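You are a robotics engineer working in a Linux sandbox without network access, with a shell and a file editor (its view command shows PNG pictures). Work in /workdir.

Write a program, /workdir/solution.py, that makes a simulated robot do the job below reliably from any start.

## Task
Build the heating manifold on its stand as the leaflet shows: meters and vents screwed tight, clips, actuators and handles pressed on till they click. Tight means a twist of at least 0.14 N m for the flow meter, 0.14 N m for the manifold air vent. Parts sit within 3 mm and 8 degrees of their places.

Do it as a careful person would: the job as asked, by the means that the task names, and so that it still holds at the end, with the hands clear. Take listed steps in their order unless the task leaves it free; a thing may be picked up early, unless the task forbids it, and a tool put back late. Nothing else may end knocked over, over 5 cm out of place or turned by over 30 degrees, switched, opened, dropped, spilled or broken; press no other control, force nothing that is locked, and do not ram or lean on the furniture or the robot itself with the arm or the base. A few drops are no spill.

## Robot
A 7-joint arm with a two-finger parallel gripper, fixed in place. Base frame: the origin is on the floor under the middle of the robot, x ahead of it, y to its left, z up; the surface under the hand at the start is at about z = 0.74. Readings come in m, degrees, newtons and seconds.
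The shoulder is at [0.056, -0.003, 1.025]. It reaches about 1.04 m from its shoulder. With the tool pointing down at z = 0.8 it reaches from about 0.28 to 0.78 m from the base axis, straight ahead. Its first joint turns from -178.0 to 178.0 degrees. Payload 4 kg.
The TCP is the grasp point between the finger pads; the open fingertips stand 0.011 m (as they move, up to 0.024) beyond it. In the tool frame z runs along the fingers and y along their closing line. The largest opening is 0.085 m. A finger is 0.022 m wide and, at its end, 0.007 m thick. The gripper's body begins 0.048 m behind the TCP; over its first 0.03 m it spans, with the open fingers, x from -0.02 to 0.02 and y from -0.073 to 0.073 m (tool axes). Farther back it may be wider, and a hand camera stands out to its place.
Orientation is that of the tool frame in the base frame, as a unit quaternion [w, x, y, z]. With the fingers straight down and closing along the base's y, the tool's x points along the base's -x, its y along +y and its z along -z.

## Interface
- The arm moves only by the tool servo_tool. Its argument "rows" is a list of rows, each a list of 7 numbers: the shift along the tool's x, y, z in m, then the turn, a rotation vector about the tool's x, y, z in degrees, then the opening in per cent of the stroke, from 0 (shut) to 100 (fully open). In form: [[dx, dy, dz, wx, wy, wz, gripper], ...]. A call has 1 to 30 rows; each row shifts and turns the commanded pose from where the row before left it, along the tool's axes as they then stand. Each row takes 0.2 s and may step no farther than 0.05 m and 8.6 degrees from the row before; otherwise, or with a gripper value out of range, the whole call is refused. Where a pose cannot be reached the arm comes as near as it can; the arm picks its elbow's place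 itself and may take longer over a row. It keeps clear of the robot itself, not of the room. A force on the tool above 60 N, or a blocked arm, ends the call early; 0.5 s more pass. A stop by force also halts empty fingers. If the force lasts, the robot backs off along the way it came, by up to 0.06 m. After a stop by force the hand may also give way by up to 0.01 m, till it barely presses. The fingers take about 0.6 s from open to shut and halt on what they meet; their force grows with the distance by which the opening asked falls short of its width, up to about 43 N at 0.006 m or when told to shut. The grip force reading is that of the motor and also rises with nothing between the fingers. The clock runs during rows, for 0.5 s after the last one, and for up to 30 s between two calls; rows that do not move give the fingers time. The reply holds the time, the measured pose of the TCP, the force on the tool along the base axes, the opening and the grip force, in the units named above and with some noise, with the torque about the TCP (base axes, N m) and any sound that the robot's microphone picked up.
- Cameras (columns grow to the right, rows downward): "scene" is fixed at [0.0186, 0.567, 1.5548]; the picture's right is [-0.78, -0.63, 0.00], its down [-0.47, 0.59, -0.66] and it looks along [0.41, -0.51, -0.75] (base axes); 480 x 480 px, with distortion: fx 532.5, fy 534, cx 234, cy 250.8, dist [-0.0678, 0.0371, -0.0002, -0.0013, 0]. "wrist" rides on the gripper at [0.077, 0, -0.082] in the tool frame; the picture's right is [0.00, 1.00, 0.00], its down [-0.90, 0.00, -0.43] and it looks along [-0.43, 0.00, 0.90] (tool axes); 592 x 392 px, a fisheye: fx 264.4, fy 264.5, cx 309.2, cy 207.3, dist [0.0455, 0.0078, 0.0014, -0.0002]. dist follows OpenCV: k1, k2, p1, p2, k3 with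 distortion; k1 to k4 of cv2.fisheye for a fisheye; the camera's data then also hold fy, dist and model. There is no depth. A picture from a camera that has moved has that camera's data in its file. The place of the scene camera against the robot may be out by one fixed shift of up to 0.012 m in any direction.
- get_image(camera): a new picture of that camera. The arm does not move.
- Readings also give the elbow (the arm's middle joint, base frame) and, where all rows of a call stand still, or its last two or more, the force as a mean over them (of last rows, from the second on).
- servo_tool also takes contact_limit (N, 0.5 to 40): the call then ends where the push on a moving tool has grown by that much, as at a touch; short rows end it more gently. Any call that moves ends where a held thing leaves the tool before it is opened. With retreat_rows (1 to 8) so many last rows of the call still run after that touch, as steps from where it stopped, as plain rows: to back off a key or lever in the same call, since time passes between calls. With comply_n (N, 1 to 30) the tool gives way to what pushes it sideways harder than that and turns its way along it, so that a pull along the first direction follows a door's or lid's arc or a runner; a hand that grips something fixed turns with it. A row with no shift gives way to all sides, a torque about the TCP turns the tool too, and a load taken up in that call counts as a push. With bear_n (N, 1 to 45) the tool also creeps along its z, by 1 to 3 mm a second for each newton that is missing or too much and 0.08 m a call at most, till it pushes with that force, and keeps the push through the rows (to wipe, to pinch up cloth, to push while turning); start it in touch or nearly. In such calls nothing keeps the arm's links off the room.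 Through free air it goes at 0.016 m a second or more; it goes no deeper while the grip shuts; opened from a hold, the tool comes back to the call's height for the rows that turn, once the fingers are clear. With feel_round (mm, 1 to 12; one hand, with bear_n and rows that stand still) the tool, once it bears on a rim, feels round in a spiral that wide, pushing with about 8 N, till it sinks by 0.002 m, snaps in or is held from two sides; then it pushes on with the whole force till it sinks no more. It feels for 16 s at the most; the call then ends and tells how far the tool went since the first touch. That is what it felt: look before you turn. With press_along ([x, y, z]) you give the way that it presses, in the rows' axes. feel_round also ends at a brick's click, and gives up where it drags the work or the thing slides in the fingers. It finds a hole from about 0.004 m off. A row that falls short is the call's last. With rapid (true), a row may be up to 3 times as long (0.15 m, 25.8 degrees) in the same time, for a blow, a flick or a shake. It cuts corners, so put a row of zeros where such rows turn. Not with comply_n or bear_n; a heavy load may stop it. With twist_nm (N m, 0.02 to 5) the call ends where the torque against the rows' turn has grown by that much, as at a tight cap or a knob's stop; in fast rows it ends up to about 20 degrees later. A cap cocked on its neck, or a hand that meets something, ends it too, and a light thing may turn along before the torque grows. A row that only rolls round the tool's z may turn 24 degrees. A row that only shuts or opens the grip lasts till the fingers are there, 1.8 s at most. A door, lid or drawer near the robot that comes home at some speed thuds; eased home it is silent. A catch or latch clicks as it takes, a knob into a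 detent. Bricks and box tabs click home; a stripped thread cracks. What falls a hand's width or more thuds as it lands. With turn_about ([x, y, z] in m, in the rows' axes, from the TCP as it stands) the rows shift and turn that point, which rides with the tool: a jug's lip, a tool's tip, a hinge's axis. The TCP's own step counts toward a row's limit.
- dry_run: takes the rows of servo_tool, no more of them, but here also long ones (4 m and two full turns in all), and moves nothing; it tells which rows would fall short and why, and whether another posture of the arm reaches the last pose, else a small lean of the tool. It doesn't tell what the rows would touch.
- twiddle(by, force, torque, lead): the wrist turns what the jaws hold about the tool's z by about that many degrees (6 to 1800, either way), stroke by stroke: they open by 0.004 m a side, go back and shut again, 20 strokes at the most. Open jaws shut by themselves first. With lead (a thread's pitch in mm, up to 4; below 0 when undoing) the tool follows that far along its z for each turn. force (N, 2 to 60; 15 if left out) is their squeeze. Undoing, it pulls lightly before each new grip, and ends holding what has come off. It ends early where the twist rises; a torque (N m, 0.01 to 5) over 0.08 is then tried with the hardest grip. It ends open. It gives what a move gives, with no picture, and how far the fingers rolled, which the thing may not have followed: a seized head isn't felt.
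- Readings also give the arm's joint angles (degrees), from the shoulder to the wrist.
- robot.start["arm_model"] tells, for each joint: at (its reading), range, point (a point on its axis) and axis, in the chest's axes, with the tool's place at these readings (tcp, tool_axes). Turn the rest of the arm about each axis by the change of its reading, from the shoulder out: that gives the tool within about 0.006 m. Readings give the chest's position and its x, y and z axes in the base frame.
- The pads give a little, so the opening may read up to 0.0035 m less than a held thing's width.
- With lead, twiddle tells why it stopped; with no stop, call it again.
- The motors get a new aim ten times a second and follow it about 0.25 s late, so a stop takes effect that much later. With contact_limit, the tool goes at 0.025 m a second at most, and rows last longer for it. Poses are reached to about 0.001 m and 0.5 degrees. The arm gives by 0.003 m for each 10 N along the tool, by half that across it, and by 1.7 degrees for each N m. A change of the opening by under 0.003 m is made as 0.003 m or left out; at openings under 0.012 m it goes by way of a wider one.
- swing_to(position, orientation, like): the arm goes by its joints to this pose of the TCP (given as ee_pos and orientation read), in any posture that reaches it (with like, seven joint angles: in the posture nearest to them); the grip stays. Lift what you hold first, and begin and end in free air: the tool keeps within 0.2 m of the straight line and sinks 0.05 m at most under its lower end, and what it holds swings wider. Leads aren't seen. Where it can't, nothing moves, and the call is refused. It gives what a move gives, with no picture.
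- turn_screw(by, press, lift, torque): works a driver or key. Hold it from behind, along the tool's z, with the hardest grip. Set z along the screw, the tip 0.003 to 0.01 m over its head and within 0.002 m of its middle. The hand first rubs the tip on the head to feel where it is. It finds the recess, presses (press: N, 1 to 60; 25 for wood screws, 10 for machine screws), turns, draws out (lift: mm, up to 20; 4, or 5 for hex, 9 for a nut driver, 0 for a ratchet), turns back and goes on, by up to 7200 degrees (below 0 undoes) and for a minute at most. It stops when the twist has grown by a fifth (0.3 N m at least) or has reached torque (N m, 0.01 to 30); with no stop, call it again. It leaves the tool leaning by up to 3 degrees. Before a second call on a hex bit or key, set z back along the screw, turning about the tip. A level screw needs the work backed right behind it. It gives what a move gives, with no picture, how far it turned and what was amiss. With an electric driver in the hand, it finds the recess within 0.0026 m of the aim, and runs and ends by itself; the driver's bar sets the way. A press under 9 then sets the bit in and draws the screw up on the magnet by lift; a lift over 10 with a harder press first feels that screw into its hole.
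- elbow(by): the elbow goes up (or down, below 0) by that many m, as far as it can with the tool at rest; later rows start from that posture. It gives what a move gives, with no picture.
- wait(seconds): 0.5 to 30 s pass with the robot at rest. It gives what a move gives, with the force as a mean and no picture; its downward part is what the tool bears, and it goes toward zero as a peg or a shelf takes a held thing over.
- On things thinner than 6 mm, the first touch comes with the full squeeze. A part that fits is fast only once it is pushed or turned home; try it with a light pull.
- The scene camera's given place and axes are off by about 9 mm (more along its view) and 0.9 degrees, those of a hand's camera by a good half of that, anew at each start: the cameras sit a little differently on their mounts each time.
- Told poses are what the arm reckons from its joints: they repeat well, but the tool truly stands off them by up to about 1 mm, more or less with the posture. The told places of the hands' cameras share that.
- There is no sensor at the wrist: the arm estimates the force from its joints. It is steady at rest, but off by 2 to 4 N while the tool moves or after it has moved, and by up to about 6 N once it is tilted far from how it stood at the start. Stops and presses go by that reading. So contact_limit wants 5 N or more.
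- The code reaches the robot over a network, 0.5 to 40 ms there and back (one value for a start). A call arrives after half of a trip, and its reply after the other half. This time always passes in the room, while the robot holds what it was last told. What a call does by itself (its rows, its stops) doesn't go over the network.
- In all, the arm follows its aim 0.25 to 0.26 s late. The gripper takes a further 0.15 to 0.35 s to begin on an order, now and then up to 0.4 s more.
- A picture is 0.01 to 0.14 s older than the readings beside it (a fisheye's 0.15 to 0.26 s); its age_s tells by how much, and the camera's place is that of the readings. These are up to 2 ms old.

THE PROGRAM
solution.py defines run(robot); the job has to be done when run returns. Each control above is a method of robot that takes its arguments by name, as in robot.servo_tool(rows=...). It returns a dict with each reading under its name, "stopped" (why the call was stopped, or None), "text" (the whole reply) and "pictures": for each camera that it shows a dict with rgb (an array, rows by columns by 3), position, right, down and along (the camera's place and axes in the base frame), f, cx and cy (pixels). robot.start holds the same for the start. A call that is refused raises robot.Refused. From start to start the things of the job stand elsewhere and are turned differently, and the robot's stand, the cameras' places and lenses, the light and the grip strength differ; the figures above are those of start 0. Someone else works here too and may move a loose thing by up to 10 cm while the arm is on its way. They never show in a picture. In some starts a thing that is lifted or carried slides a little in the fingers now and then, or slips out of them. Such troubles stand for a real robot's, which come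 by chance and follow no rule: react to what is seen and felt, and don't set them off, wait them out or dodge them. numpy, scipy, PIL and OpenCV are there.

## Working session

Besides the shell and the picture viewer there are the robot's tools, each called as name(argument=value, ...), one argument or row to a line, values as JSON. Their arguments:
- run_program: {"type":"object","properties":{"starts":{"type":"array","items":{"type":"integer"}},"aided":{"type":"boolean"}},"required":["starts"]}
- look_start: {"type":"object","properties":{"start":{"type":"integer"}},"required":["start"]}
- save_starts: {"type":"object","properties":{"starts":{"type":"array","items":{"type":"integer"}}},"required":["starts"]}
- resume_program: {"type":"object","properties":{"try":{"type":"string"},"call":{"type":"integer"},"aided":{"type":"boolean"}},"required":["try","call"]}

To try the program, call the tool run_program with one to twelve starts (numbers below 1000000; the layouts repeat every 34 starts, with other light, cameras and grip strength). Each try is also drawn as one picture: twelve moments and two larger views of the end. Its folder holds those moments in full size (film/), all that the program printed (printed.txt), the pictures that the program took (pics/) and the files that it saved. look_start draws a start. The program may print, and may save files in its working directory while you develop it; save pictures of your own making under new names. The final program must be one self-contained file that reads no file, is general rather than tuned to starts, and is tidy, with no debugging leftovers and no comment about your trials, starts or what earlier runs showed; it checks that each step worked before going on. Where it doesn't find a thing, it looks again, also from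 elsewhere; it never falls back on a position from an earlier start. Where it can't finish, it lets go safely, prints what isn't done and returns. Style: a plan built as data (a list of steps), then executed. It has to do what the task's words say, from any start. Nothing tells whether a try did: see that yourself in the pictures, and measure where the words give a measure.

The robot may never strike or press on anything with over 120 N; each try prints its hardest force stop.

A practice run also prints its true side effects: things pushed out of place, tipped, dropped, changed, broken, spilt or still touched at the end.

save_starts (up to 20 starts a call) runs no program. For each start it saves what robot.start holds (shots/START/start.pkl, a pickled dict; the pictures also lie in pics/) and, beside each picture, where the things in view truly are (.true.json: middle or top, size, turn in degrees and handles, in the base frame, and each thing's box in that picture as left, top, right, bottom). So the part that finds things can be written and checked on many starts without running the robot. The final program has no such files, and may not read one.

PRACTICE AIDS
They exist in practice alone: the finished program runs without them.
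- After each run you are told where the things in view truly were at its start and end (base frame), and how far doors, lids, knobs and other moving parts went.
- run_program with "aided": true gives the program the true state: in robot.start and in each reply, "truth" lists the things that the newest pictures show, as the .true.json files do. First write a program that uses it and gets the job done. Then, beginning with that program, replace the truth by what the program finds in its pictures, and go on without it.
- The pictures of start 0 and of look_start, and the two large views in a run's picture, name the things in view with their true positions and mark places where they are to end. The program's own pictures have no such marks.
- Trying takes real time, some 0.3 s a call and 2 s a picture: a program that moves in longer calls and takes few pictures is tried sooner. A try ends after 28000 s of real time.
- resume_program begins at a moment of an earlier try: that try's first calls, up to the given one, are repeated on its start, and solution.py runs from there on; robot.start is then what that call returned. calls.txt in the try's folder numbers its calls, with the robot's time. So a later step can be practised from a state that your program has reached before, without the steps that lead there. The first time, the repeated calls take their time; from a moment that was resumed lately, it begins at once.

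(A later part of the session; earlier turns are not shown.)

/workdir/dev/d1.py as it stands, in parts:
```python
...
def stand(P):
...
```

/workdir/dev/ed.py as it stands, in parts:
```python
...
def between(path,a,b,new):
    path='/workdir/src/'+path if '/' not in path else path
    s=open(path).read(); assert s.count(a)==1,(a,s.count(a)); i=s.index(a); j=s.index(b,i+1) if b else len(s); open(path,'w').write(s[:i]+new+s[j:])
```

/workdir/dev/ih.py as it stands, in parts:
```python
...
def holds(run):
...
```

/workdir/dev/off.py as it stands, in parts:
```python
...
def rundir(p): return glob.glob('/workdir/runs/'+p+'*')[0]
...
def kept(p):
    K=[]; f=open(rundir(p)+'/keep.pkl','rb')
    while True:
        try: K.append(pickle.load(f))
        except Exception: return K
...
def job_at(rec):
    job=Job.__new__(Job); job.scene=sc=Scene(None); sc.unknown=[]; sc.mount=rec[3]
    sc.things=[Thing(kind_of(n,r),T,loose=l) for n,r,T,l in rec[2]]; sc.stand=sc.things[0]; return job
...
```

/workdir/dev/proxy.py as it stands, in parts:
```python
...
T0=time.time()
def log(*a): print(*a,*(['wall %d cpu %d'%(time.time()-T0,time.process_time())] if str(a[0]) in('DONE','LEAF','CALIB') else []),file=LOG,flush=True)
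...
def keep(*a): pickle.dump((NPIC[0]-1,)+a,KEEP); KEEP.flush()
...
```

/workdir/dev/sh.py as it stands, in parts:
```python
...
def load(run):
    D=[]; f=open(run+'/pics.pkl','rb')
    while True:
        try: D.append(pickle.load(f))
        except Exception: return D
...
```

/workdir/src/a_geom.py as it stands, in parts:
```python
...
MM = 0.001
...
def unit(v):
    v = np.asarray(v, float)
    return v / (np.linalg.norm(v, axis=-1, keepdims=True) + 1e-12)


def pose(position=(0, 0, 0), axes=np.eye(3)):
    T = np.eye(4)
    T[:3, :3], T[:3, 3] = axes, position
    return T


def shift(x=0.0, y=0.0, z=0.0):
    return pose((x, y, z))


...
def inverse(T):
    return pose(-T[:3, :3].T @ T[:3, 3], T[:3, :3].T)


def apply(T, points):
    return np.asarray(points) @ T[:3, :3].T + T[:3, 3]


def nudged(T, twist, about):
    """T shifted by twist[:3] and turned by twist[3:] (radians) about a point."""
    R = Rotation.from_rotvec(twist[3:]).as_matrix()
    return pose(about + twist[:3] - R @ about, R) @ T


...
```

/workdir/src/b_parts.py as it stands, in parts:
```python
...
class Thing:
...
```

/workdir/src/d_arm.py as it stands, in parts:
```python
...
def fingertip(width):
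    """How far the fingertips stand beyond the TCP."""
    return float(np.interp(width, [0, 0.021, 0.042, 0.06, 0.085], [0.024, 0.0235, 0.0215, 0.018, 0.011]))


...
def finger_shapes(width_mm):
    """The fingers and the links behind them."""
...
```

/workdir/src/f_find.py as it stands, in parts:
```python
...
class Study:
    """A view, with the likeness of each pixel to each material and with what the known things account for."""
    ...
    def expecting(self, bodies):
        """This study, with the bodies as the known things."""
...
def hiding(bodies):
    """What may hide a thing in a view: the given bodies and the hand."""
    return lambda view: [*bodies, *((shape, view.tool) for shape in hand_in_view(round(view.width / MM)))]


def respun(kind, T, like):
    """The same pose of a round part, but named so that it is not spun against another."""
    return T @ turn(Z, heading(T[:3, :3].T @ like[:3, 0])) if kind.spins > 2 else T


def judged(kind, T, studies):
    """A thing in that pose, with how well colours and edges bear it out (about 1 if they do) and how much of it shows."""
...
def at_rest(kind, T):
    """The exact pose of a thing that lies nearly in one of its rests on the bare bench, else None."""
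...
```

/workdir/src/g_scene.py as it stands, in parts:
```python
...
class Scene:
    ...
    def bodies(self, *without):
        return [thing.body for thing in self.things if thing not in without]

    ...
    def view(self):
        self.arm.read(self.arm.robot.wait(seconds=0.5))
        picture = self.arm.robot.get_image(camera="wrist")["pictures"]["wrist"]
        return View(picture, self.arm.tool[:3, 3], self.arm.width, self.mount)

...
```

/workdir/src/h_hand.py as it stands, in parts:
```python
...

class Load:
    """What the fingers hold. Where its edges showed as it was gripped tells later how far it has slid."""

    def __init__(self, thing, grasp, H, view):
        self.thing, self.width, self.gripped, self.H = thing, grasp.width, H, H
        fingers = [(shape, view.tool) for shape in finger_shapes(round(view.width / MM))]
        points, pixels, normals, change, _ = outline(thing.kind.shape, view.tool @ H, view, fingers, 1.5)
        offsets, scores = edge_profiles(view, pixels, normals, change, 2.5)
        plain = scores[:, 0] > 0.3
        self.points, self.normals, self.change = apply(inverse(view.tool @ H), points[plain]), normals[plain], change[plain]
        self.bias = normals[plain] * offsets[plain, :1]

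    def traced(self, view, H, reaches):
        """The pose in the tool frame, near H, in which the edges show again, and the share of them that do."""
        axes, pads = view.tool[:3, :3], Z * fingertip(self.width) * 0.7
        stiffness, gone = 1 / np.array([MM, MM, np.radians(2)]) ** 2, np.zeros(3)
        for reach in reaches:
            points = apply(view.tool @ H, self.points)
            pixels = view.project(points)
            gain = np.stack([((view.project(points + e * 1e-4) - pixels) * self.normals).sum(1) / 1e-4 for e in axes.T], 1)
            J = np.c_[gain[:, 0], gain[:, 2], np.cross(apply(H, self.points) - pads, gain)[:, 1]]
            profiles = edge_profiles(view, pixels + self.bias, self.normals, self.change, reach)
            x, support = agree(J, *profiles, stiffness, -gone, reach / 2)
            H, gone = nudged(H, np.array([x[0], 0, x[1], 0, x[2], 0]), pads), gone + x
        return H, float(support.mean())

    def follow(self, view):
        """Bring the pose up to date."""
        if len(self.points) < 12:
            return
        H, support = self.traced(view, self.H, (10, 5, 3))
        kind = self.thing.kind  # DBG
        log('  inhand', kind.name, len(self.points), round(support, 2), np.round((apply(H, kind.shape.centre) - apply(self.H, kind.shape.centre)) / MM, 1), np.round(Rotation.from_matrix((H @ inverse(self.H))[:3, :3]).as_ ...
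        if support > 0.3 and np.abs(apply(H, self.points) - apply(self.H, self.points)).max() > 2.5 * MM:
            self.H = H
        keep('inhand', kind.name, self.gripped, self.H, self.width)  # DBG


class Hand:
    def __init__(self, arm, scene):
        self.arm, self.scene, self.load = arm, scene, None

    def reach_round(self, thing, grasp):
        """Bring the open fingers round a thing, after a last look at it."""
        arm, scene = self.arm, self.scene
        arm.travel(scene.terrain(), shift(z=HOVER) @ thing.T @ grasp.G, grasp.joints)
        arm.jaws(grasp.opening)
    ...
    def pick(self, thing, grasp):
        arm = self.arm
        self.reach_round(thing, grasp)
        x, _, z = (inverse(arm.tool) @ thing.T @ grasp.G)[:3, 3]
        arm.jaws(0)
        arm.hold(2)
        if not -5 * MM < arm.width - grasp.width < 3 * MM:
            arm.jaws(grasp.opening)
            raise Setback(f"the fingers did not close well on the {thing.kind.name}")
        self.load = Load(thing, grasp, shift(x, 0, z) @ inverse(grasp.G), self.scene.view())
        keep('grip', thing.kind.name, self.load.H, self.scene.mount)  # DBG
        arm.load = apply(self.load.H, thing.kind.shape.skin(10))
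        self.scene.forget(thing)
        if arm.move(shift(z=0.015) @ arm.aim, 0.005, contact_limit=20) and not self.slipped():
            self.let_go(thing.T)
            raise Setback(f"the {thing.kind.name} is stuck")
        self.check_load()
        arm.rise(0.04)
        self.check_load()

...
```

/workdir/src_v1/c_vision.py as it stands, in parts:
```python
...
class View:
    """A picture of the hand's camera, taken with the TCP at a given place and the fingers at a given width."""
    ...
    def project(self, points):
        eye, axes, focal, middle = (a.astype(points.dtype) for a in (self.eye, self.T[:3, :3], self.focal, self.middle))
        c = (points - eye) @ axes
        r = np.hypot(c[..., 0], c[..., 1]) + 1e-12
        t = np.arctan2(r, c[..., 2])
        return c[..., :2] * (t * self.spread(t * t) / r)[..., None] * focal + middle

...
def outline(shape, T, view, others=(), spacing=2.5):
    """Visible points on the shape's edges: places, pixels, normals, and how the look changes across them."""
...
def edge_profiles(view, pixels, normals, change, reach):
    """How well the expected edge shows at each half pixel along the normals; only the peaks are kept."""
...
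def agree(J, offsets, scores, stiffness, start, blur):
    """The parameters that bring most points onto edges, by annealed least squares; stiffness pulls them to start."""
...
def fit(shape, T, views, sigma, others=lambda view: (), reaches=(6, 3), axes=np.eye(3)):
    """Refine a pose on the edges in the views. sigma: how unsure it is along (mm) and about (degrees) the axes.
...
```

View /workdir/tmp/m.png

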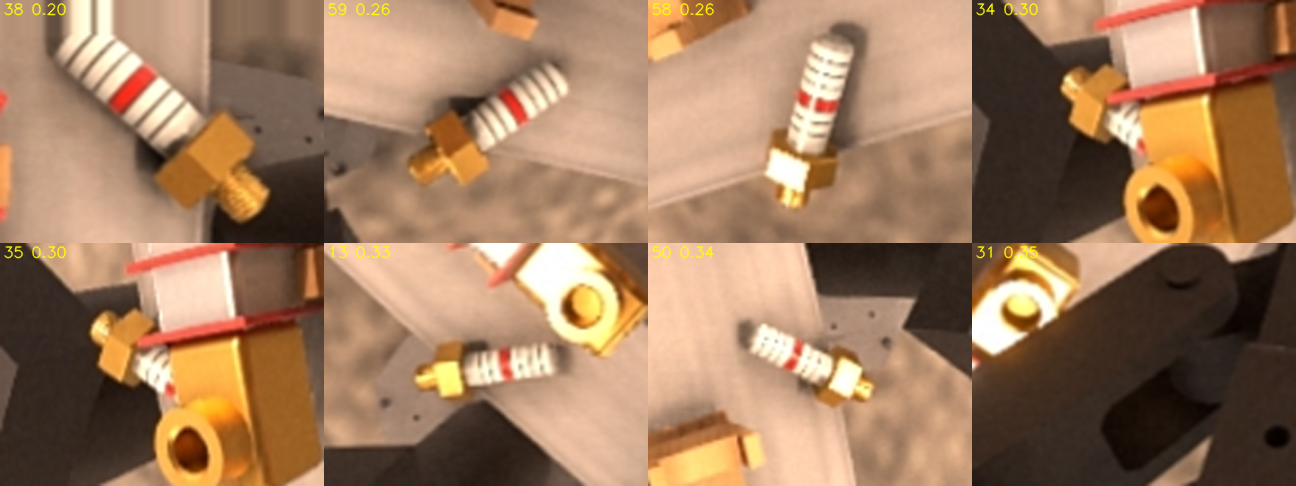

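```bash
cd /workdir; for r in 030_start21 030_start23; do grep -B7 -e "SETBACK no free" runs/$r/log.txt | grep -v -e PIC -e recheck -e FIND | sed 's/F \[[^]]*\]//; s/servo //' | cut -c1-130 ; done; grep -h REFUSED runs/030*/log.txt | cut -c60-400 | head -8
```

```text
MOVE saddle clip False cost 5.1 lean 34 55 w 0.051000000000000004 [168. 545. 748.] [618.  38. 740.]
262 swing swing<travel<reach_round 506.8 [ 293.6  323.6 1088.7]  q [55, 12, 1, 85, 0, 83, 75] w 0.0 28.0
263 swing swing<travel<reach_round 507.6 [ 293.7  324.  1088.6]  q [55, 12, 1, 85, 0, 83, 76] w 0.0 28.2
264 swing swing<travel<reach_round 508.4 [ 293.7  324.  1088.7]  q [55, 12, 1, 85, 0, 83, 76] w 0.0 28.9
265 swing swing<travel<reach_round 509.3 [ 293.7  324.  1088.7]  q [55, 12, 1, 85, 0, 83, 77] w 0.0 28.7
266 swing swing<travel<reach_round 510.1 [ 293.7  324.  1088.7]  q [55, 12, 1, 85, 0, 83, 77] w 0.0 28.4
267 swing swing<travel<reach_round 510.9 [ 293.7  324.  1088.7]  q [55, 12, 1, 85, 0, 83, 78] w 0.0 28.5
SETBACK no free way for the arm
344 order<hold<jaws 578.9 [ 445.5 -311.4  765.9]  w 0.0507 39.8
345 order<hold<pick 579.9 [ 445.5 -311.4  765.9]  w 0.0507 39.3
348 order<move<pick 582.5 [ 445.6 -312.1  780.8]  w 0.0507 39.3
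349 order<move<rise 583.8 [ 445.6 -312.   820.7]  w 0.0507 39.8
350 swing swing<travel<carry 591.3 [ 435.9 -335.  1001.3]  q [-67, 49, -2, 64, -42, 102, 129] w 0.0507 40.2
351 order<move<travel 592.2 [ 436.2 -334.1  930. ]  w 0.0272 2.7 heard: thud stopped in row 3: the held thing left the tool; the c
SETBACK no free way for the arm
--
375 order<hold<jaws 629.6 [514.7 460.5 765.3]  w 0.0507 39.8
376 order<hold<pick 630.6 [514.7 460.5 765.3]  w 0.0507 39.3
379 order<move<pick 633.1 [514.8 460.6 780.2]  w 0.0507 39.2
380 order<move<rise 634.5 [514.4 460.4 820.6]  w 0.0507 39.6
381 swing swing<travel<carry 640.1 [ 532.4  465.5 1006.9]  q [21, 55, -4, 50, -51, 86, 106] w 0.0507 39.5
382 order<move<travel 641.9 [531.4 466.5 807.9]  w 0.0401 0.1 heard: thud stopped in row 8: the held thing left the tool; the comm
SETBACK no free way for the arm
--
1592 order<move<lower 2965.7 [ 553.3 -240.7  766. ]  w 0.0524 0.0
1593 order<hold<reach_round 2966.6 [ 553.3 -240.7  766.1]  w 0.0524 0.1
1594 order<hold<jaws 2967.9 [ 553.2 -240.7  766.1]  w 0.0395 39.8
1595 order<hold<pick 2968.8 [ 553.2 -240.7  766.1]  w 0.0395 40.1
1598 order<move<pick 2971.4 [ 553.8 -240.4  781.4]  w 0.0395 40.1
1599 order<move<rise 2972.8 [ 553.3 -240.9  821.1]  w 0.0395 39.3
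SETBACK no free way for the arm
nothing moved [70.4, 27.8, 5.4, 112.8, 112.3, -26.0, 98.6] [0.1696, 0.5361, 0.901] {'position': [0.603, 0.199, 0.961], 'orientation': [-0.12, 0.857, 0.23, 0.446], 'like': [12.557, 24.047, -0.0, 125.332, 32.845, -26.918, -19.71]}
nothing moved [38.6, 25.9, -1.0, 118.8, 73.0, -24.7, 39.8] [0.4115, 0.4517, 0.9403] {'position': [0.603, 0.199, 0.961], 'orientation': [-0.12, 0.857, 0.23, 0.446], 'like': [12.557, 24.047, -0.0, 125.332, 32.845, -26.918, -19.71]}
nothing moved [28.3, 52.4, 0.3, 78.9, -48.1, 47.3, -75.6] [0.5329, 0.4453, 0.8206] {'position': [0.508, 0.472, 0.927], 'orientation': [-0.12, 0.857, 0.23, 0.446], 'like': [56.512, 35.3, 0.0, 111.712, -50.396, -28.333, 30.804]}
nothing moved [59.0, 61.1, 1.6, 77.1, -65.0, -22.4, 46.6] [0.5794, 0.627, 0.8172] {'position': [0.27, 0.34, 1.089], 'orientation': [-0.0, 0.61, 0.792, -0.0], 'like': [58.222, 12.0, 0.0, 85.0, 0.0, 83.0, 46.6]}
nothing moved [35.2, 40.1, -15.7, 118.3, -52.8, -27.6, 39.2] [0.5039, 0.3648, 0.8268] {'position': [0.48, -0.145, 1.132], 'orientation': [-0.298, 0.642, -0.64, -0.299], 'like': [-52.168, 38.391, -21.517, 58.012, -30.077, 112.348, -63.218]}
nothing moved [-46.6, 31.3, -4.5, 123.7, 64.7, -33.0, -28.1] [0.554, -0.2394, 0.9017] {'position': [0.49, -0.276, 0.852], 'orientation': [0.089, 0.908, 0.243, -0.33], 'like': [-16.337, 57.916, -0.0, 62.458, 27.711, 89.744, 38.618]}
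nothing moved [-46.6, 31.3, -4.5, 123.7, 64.7, -33.0, -28.1] [0.554, -0.2394, 0.9017] {'position': [0.544, -0.394, 0.819], 'orientation': [0.239, 0.963, 0.116, 0.046], 'like': [-31.469, 44.608, -2.25, 93.079, 46.205, 28.372, 5.259]}
nothing moved [-39.9, 37.3, -2.0, 117.9, -75.3, 31.4, -46.1] [0.5213, -0.1598, 0.8208] {'position': [0.546, -0.185, 0.926], 'orientation': [0.231, 0.768, -0.444, 0.4], 'like': [5.571, 31.275, -0.0, 121.851, -86.708, -48.336, 33.43]}
```

```bash
cd /workdir; cat dev/p1.py | head -60
```

```text
from dev.off import *
S=pose((.5243,-.04916,.74))@turn(Z,-89.94)
job=Job.__new__(Job); job.scene=sc=Scene(None); sc.unknown=[]; sc.stand=Thing(STAND,S,loose=False); sc.things=[sc.stand,Thing(LEAFLET_ROOM,S@at(0,205),loose=False)]
for step in STEPS:
    k=step.kind; rest=k.rests[0] if k.rests[0] is not UPRIGHT or step.on is STAND or k is RING else k.rests[1]
    th=Thing(k,k.resting(rest,(.4,.35,.74),30)); sc.things.append(th); out=''
    for i in range(4):
        t=time.time(); m,last=job.next_move(step,th)
        if m is None: out+=' NONE'; break
        out+=' [%s cost %.1f lean %d %d w %d t %.1f]'%(last,m.cost,lean_of(th.T@m.grasp.G),lean_of(m.T@m.grasp.G),m.grasp.width*1000,time.time()-t); th.T=m.T
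        if last: break
    th.T=job.seat(step); th.loose=False
    print(k.name,out)
```

```bash
cd /workdir; cat > tmp/e.py <<'EOF'
from dev.ed import *
between('h_hand.py','class Load:','class Hand:','''class Load:
    """What the fingers hold, with its pose H in the tool frame. Where its edges showed as it was gripped tells how it slides."""

    def __init__(self, thing, width, H, view, bodies):
        self.thing, self.width, shape = thing, width, thing.kind.shape
        others = [*bodies, *((fingers, view.tool) for fingers in finger_shapes(round(view.width / MM)))]
        along = unit(np.cross(view.tool[:3, 1], Z))

        def tried(offset, play):
            return fit(shape, pose(along * offset * MM) @ view.tool @ H, [view], (play, 0.35, 0, 0, 0, 0), lambda _: others,
                       (5, 3), np.c_[along, np.cross(Z, along), Z])

        T, support = max((tried(offset, 0.35) for offset in (0, -3, 3, -6, 6)), key=lambda result: result[1])
        log('  grip', thing.kind.name, round(tried(0, 0)[1], 2), round(support, 2), round((T - view.tool @ H)[:3, 3] @ along / MM, 1)) if support > tried(0, 0)[1] + 0.1 else 0  # DBG
        if support > tried(0, 0)[1] + 0.15:
            H = pose((inverse(view.tool) @ T - H)[:3, 3] * (1, 0, 1)) @ H
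        points, pixels, normals, change, _ = outline(shape, view.tool @ H, view, others, 1.5)
        offsets, scores = edge_profiles(view, pixels, normals, 0 * change, 2.5)
        plain = scores[:, 0] > 0.15
        self.points, self.normals = apply(inverse(view.tool @ H), points[plain]), normals[plain]
        self.H, self.bias, self.down = H, normals[plain] * offsets[plain, :1], -view.tool[2, :3]

    def traced(self, view, H, play):
        """The pose near H in which the edges show again, and the share of them that do. play: how unsure H is."""
        pads, gone = Z * fingertip(self.width) * 0.7, np.zeros(3)
        stiffness = len(self.points) / 40 / (play * np.array([MM, MM, np.radians(2)])) ** 2
        for reach in (5, 3):
            points = apply(view.tool @ H, self.points)
            pixels = view.project(points)
            gain = np.stack([((view.project(points + e * 1e-4) - pixels) * self.normals).sum(1) / 1e-4 for e in view.tool[:3, :3].T], 1)
            J = np.c_[gain[:, 0], gain[:, 2], np.cross(apply(H, self.points) - pads, gain)[:, 1]]
            profiles = edge_profiles(view, pixels + self.bias, self.normals, np.zeros((len(points), 3)), reach)
            x, support = agree(J, *profiles, stiffness, -gone, reach / 2)
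            H, gone = nudged(H, np.array([x[0], 0, x[1], 0, x[2], 0]), pads), gone + x
        return H, float(support.mean())

    def follow(self, view):
        """Bring the pose up to date, if the picture plainly shows that the load has slid down or turned."""
        if len(self.points) < 20:
            return
        pads, down = Z * fingertip(self.width) * 0.7, -view.tool[2, :3]
        slides = [unit(way * (1, 0, 1)) * MM * length for way in (down, self.down) for length in (0, 2.5, 5, 7.5, 10)]
        before, best = self.H, self.traced(view, self.H, 0.1)[1] + 0.05
        still = best - 0.05  # DBG
        for slide, swing in itertools.product(np.unique(np.round(slides, 4), axis=0), (0, -8, 8, -16, 16)):
            H, support = self.traced(view, nudged(before, np.r_[slide, Y * np.radians(swing)], pads), 0.7)
            support -= 0.006 * (np.linalg.norm(slide) / MM + abs(swing))
            if support > best:
                self.H, best = H, support
        self.down = down
        kind = self.thing.kind  # DBG
        log('  inhand', kind.name, len(self.points), round(still, 2), *([] if self.H is before else ['SLID', round(best, 2), np.round((apply(self.H @ inverse(before), pads) - pads) / MM, 1), np.round(Rotation.from_matrix((self.H @ inverse(before))[:3, :3]).as_rotvec(degrees=True)[1], 1)]))  # DBG
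        keep('inhand', kind.name, before, self.H, self.width)  # DBG


''')
sub('h_hand.py','''        self.load = Load(thing, grasp, shift(x, 0, z) @ inverse(grasp.G), self.scene.view())
''','''        self.load = Load(thing, grasp.width, shift(x, 0, z) @ inverse(grasp.G), self.scene.view(), self.scene.bodies(thing))
''')
EOF
./py tmp/e.py; cat > dev/ih4.py <<'EOF'
from dev.ih3 import *
import dev.lib as L
out=[]
L.log=lambda *a: out.append(' '.join(map(str,a)))
rng=np.random.default_rng(0); res=[]
for h in HS:
    if len(h['views'])<2: continue
    k=h['kind']; v0,v=h['views'][:2]; out.clear(); t0=time.time()
    ld=Load(Thing(k,None),h['width'],h['H'],v0,[]); H0=ld.H; ld.follow(v); dt=time.time()-t0
    c=[None if t is None else apply(inverse(w.tool),t['centre'])/MM for t,w in zip(h['true'],h['views'])]
    sl=None if c[0] is None or c[1] is None else np.round(c[1]-c[0],1)
    if ld.H is not H0 or len(out)>1 or not out or sl is not None and np.linalg.norm(sl[[0,2]])>1.9: print(h['run'][9:],h['pics'][0][0],*out,'true',sl,'down',np.round(-v.tool[2,[0,2]],1),'%.1fs'%dt)
    if ld.H is H0 and len(ld.points)>=20:
        d=-v.tool[2,:3]*(1,0,1)*rng.uniform(2,6)*MM; ld.H=nudged(H0,np.r_[-d,0,np.radians(rng.normal(0,2)),0],Z*0.015); ld.follow(v)
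        e=apply(v.tool@ld.H,np.zeros(3))-apply(v.tool@H0,np.zeros(3)); res.append((k.name,np.linalg.norm(e[:2])/MM,abs(e[2])/MM,np.round(-v.tool[2,0],1)))
for n in sorted({r[0] for r in res}): print(n,[(round(r[1],1),round(r[2],1),float(r[3])) for r in res if r[0]==n and max(r[1:3])>1.5],sum(r[0]==n for r in res))
EOF
./py -m dev.ih4 | sed 's/np.float64//g'
```

```text
5 32   grip flow bar 0.3 0.4 -0.5   inhand flow bar 864 0.37 SLID 0.49 [0.2 0.  4.6] 1.4 true [-0.3 -0.   5.2] down [-0.  1.] 0.6s
5 44   grip saddle clip 0.21 0.39 -1.6   inhand saddle clip 498 0.52 true [0.  0.3 0.4] down [0.4 0.9] 0.3s
21 70   grip saddle clip 0.31 0.52 1.2   inhand saddle clip 320 0.64 true [-0.   1.1 -0. ] down [-0.8  0.6] 0.3s
21 112   grip saddle clip 0.35 0.51 2.0   inhand saddle clip 309 0.49 true [ 1.6 -0.1 -0.4] down [-0.8  0.6] 0.3s
21 126   grip red handle 0.31 0.44 3.0   inhand red handle 239 0.62 true None down [-0.7  0.7] 0.3s
23 35   inhand return bar 1022 0.26 SLID 0.49 [0.1 0.  5. ] -0.9 true [-0.5 -0.1  5.4] down [-0.  1.] 0.7s
23 41   inhand flow bar 877 0.35 SLID 0.61 [-0.1  0.   2.9] -0.6 true [0.8 1.1 2.9] down [-0.  1.] 0.6s
23 106   inhand saddle clip 100 0.34 SLID 0.51 [ 0.3 -0.   0.5] -0.7 true [ 0.6  0.2 -0.2] down [-0.8  0.6] 0.2s
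23 115   inhand saddle clip 318 0.21 SLID 0.42 [2.1 0.  2.5] 0.6 true [ 1.2 -1.5  2.8] down [0.6 0.8] 0.3s
23 127   grip blue handle 0.16 0.3 3.2   inhand blue handle 197 0.56 true None down [-0.8  0.6] 0.2s
23 136   inhand red handle 223 0.25 SLID 0.59 [0.3 0.  0.4] -2.9 true None down [0.5 0.9] 0.2s
23 159   inhand flow meter 238 0.19 SLID 0.54 [0.9 0.  1.1] -0.9 true [-0.2  0.3  1.7] down [0. 1.] 0.2s
23 176   grip lock ring 0.32 0.5 0.7   inhand lock ring 94 0.55 true [0.2 0.4 0.2] down [-0.  1.] 0.1s
23 183   grip lock ring 0.51 0.63 0.4   inhand lock ring 112 0.56 true [ 0.2 -0.1 -0.3] down [-0.  1.] 0.1s
23 224   grip actuator 0.09 0.52 3.4   inhand actuator 482 0.62 true [-0.3  0.2  0.4] down [-0.  1.] 0.3s
23 246   grip actuator 0.12 0.54 -4.7   inhand actuator 504 0.69 true [-0.5  0.3 -0.7] down [0. 1.] 0.3s
actuator [] 9
air vent [((1.7), (0.4), 0.8)] 3
blue handle [((0.6), (2.1), -0.8)] 3
flow bar [] 1
flow meter [((1.0), (5.1), -0.8)] 4
lock ring [] 3
red handle [] 5
return bar [] 2
saddle clip [((0.2), (1.8), 0.4), ((0.6), (2.1), -0.1)] 51
```

```bash
cd /workdir; cat runs/029*/log.txt runs/030*/log.txt | grep "  hover" | sed 's/saddle clip/clip/; s/ handle/H/; s/flow meter/meter/; s/lock ring/ring/; s/air vent/vent/; s/ bar/B/' | awk '{printf "%s %s\n",$2,$3}' | sort -k1,1 -k2,2n | awk '{a[$1]=a[$1]" "$2; n[$1]++} END{for(k in a){print k,n[k],substr(a[k],1,70)}}'; cat runs/029*/log.txt runs/030*/log.txt | grep "recheck.* \* " | sed 's/saddle clip/clip/; s/ handle/H/; s/flow meter/meter/; s/lock ring/ring/; s/air vent/vent/; s/ bar/B/' | awk '{printf "%s %s\n",$2,$4}' | sort -k1,1 -k2,2n | awk '{a[$1]=a[$1]" "$2; n[$1]++} END{for(k in a){print "exam",k,n[k],substr(a[k],1,70)}}'
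```

```text
clip 67  0.23 0.33 0.34 0.36 0.37 0.41 0.42 0.45 0.45 0.45 0.46 0.47 0.48 0.49
blueH 6  0.48 0.89 1.07 1.09 1.12 1.13
actuator 17  0.5 0.5 0.59 0.66 0.69 0.71 0.76 0.84 0.87 0.98 0.99 1.2 1.2 1.29 1.4
ring 7  0.63 0.99 1.07 1.18 1.18 1.19 1.19
meter 16  0.4 0.42 0.57 0.58 0.65 0.81 0.81 0.84 0.86 1.19 1.25 1.35 1.48 1.63 
redH 9  0.13 0.77 0.84 0.91 0.97 1.1 1.13 1.18 1.18
flowB 4  1.17 1.18 1.33 1.5
vent 10  0.28 0.3 0.54 0.64 0.68 0.81 0.89 0.95 1.02 1.09
returnB 4  0.85 1.92 2.05 2.17
exam clip 75  0.02 0.46 0.47 0.48 0.54 0.57 0.6 0.6 0.64 0.67 0.67 0.67 0.69 0.69 0
exam blueH 9  0.0 1.0 1.01 1.08 1.1 1.12 1.16 1.17 1.29
exam actuator 7  0.8 0.92 1.33 1.48 1.57 1.58 1.65
exam ring 6  1.4 1.44 1.46 1.46 1.47 1.47
exam meter 7  1.11 1.12 1.17 1.3 1.32 1.67 2.28
exam redH 5  1.25 1.32 1.34 1.34 1.4
exam flowB 4  1.12 1.3 1.54 1.56
exam vent 5  0.78 1.11 1.23 1.26 1.27
exam returnB 4  1.29 1.95 2.01 2.49
```

```bash
cd /workdir; cat > dev/hv.py <<'EOF'
from dev.ih import *
rng=np.random.default_rng(0); R=[]
def variants(kind,T,st,bodies):
    v=[st.view]; out=[]
    def one(T0,reaches): return judged(kind,respun(kind,fit(kind.shape,T0,v,(3,3,0,0,0,5),hiding(bodies),reaches)[0],T0),[st])
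    a=one(T,(6,3)); out.append(a); out.append(one(T,(11,6,3)))
    c=[one(shift(*d*4*MM)@T,(6,3)) for d in (X,-X,Y,-Y)]
    b=max(c,key=lambda t:t.sure); out.append(b if b.sure>a.sure*1.15 else a)
    def sup(T0): 
        T1,s=fit(kind.shape,T0,v,(3,3,0,0,0,5),hiding(bodies),(6,3)); return s,Thing(kind,T1)
    s0=sup(T); s1=max([sup(shift(*d*4*MM)@T) for d in (X,-X,Y,-Y)],key=lambda x:x[0]); out.append(s1[1] if s1[0]>s0[0]+0.03 else s0[1])
    return out
for run in sys.argv[1:]:
    D=load(rundir(run)); S=[r for r in kept(run) if r[1]=='scene']
    for h in holds(run):
        i=h['pics'][0][0]; k=h['kind']; t=h['true'][0]
        if t is None or k.shape.radius>0.1: continue
        T=h['views'][0].tool@h['H']; T=pose((np.array(t['centre'])-apply(T,k.shape.centre))*(1,1,0))@T
        T=at_rest(k,T) if at_rest(k,T) is not None else T
        rec=([r for r in S if r[0]<i] or S[:1])[-1]; sc=job_at(rec).scene; c=apply(T,k.shape.centre)
        bodies=[x.body for x in sc.things if np.linalg.norm(x.centre-c)>0.02]
        d=D[i-1]; st=Study(View(d['pic'],d['p'],d['w'],h['mount']),bodies+[(k.shape,T)],sc.stand.T).expecting(bodies)
        for mag in (1,4):
            a=rng.uniform(0,7); T0=nudged(T,np.r_[np.cos(a)*mag*MM,np.sin(a)*mag*MM,0,0,0,rng.normal(0,0.03)],c)
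            R.append((k.name,mag,[np.linalg.norm((x.centre-c)[:2])/MM for x in variants(k,T0,st,bodies)]))
for mag in (1,4):
  for n in sorted({r[0] for r in R}):
    E=np.array([r[2] for r in R if r[0]==n and r[1]==mag]); print(mag,n,len(E),'med',np.round(np.median(E,0),1),'>2.5:',(E>2.5).sum(0),'max',np.round(E.max(0),1))
EOF
./py -m dev.hv 030_start5 030_start21 030_start23
```

```text
1 actuator 9 med [1.1 1.1 1.1 1.1] >2.5: [0 0 0 0] max [1.8 1.8 1.8 1.8]
1 air vent 1 med [1.5 1.5 1.5 1.5] >2.5: [0 0 0 0] max [1.5 1.5 1.5 1.5]
1 flow meter 5 med [1.2 1.2 1.2 1.2] >2.5: [0 0 0 0] max [1.4 1.4 1.4 1.4]
1 lock ring 3 med [1.1 1.1 1.1 1.1] >2.5: [0 0 0 0] max [1.2 1.2 1.2 1.2]
1 saddle clip 59 med [0.7 0.7 0.7 0.7] >2.5: [0 1 0 0] max [2.2 3.6 2.2 2.2]
4 actuator 9 med [1.2 1.1 1.1 1.1] >2.5: [0 0 0 0] max [1.8 1.8 1.8 1.8]
4 air vent 1 med [3.4 1.5 1.5 1.5] >2.5: [1 0 0 0] max [3.4 1.5 1.5 1.5]
4 flow meter 5 med [1.2 1.2 1.2 1.2] >2.5: [0 0 0 0] max [1.4 1.4 1.4 1.4]
4 lock ring 3 med [1.3 1.1 1.1 1.1] >2.5: [1 0 0 0] max [3.  1.3 1.3 1.3]
4 saddle clip 59 med [0.9 0.7 0.7 0.7] >2.5: [14  3  2  2] max [7.4 6.8 3.6 3.6]
```

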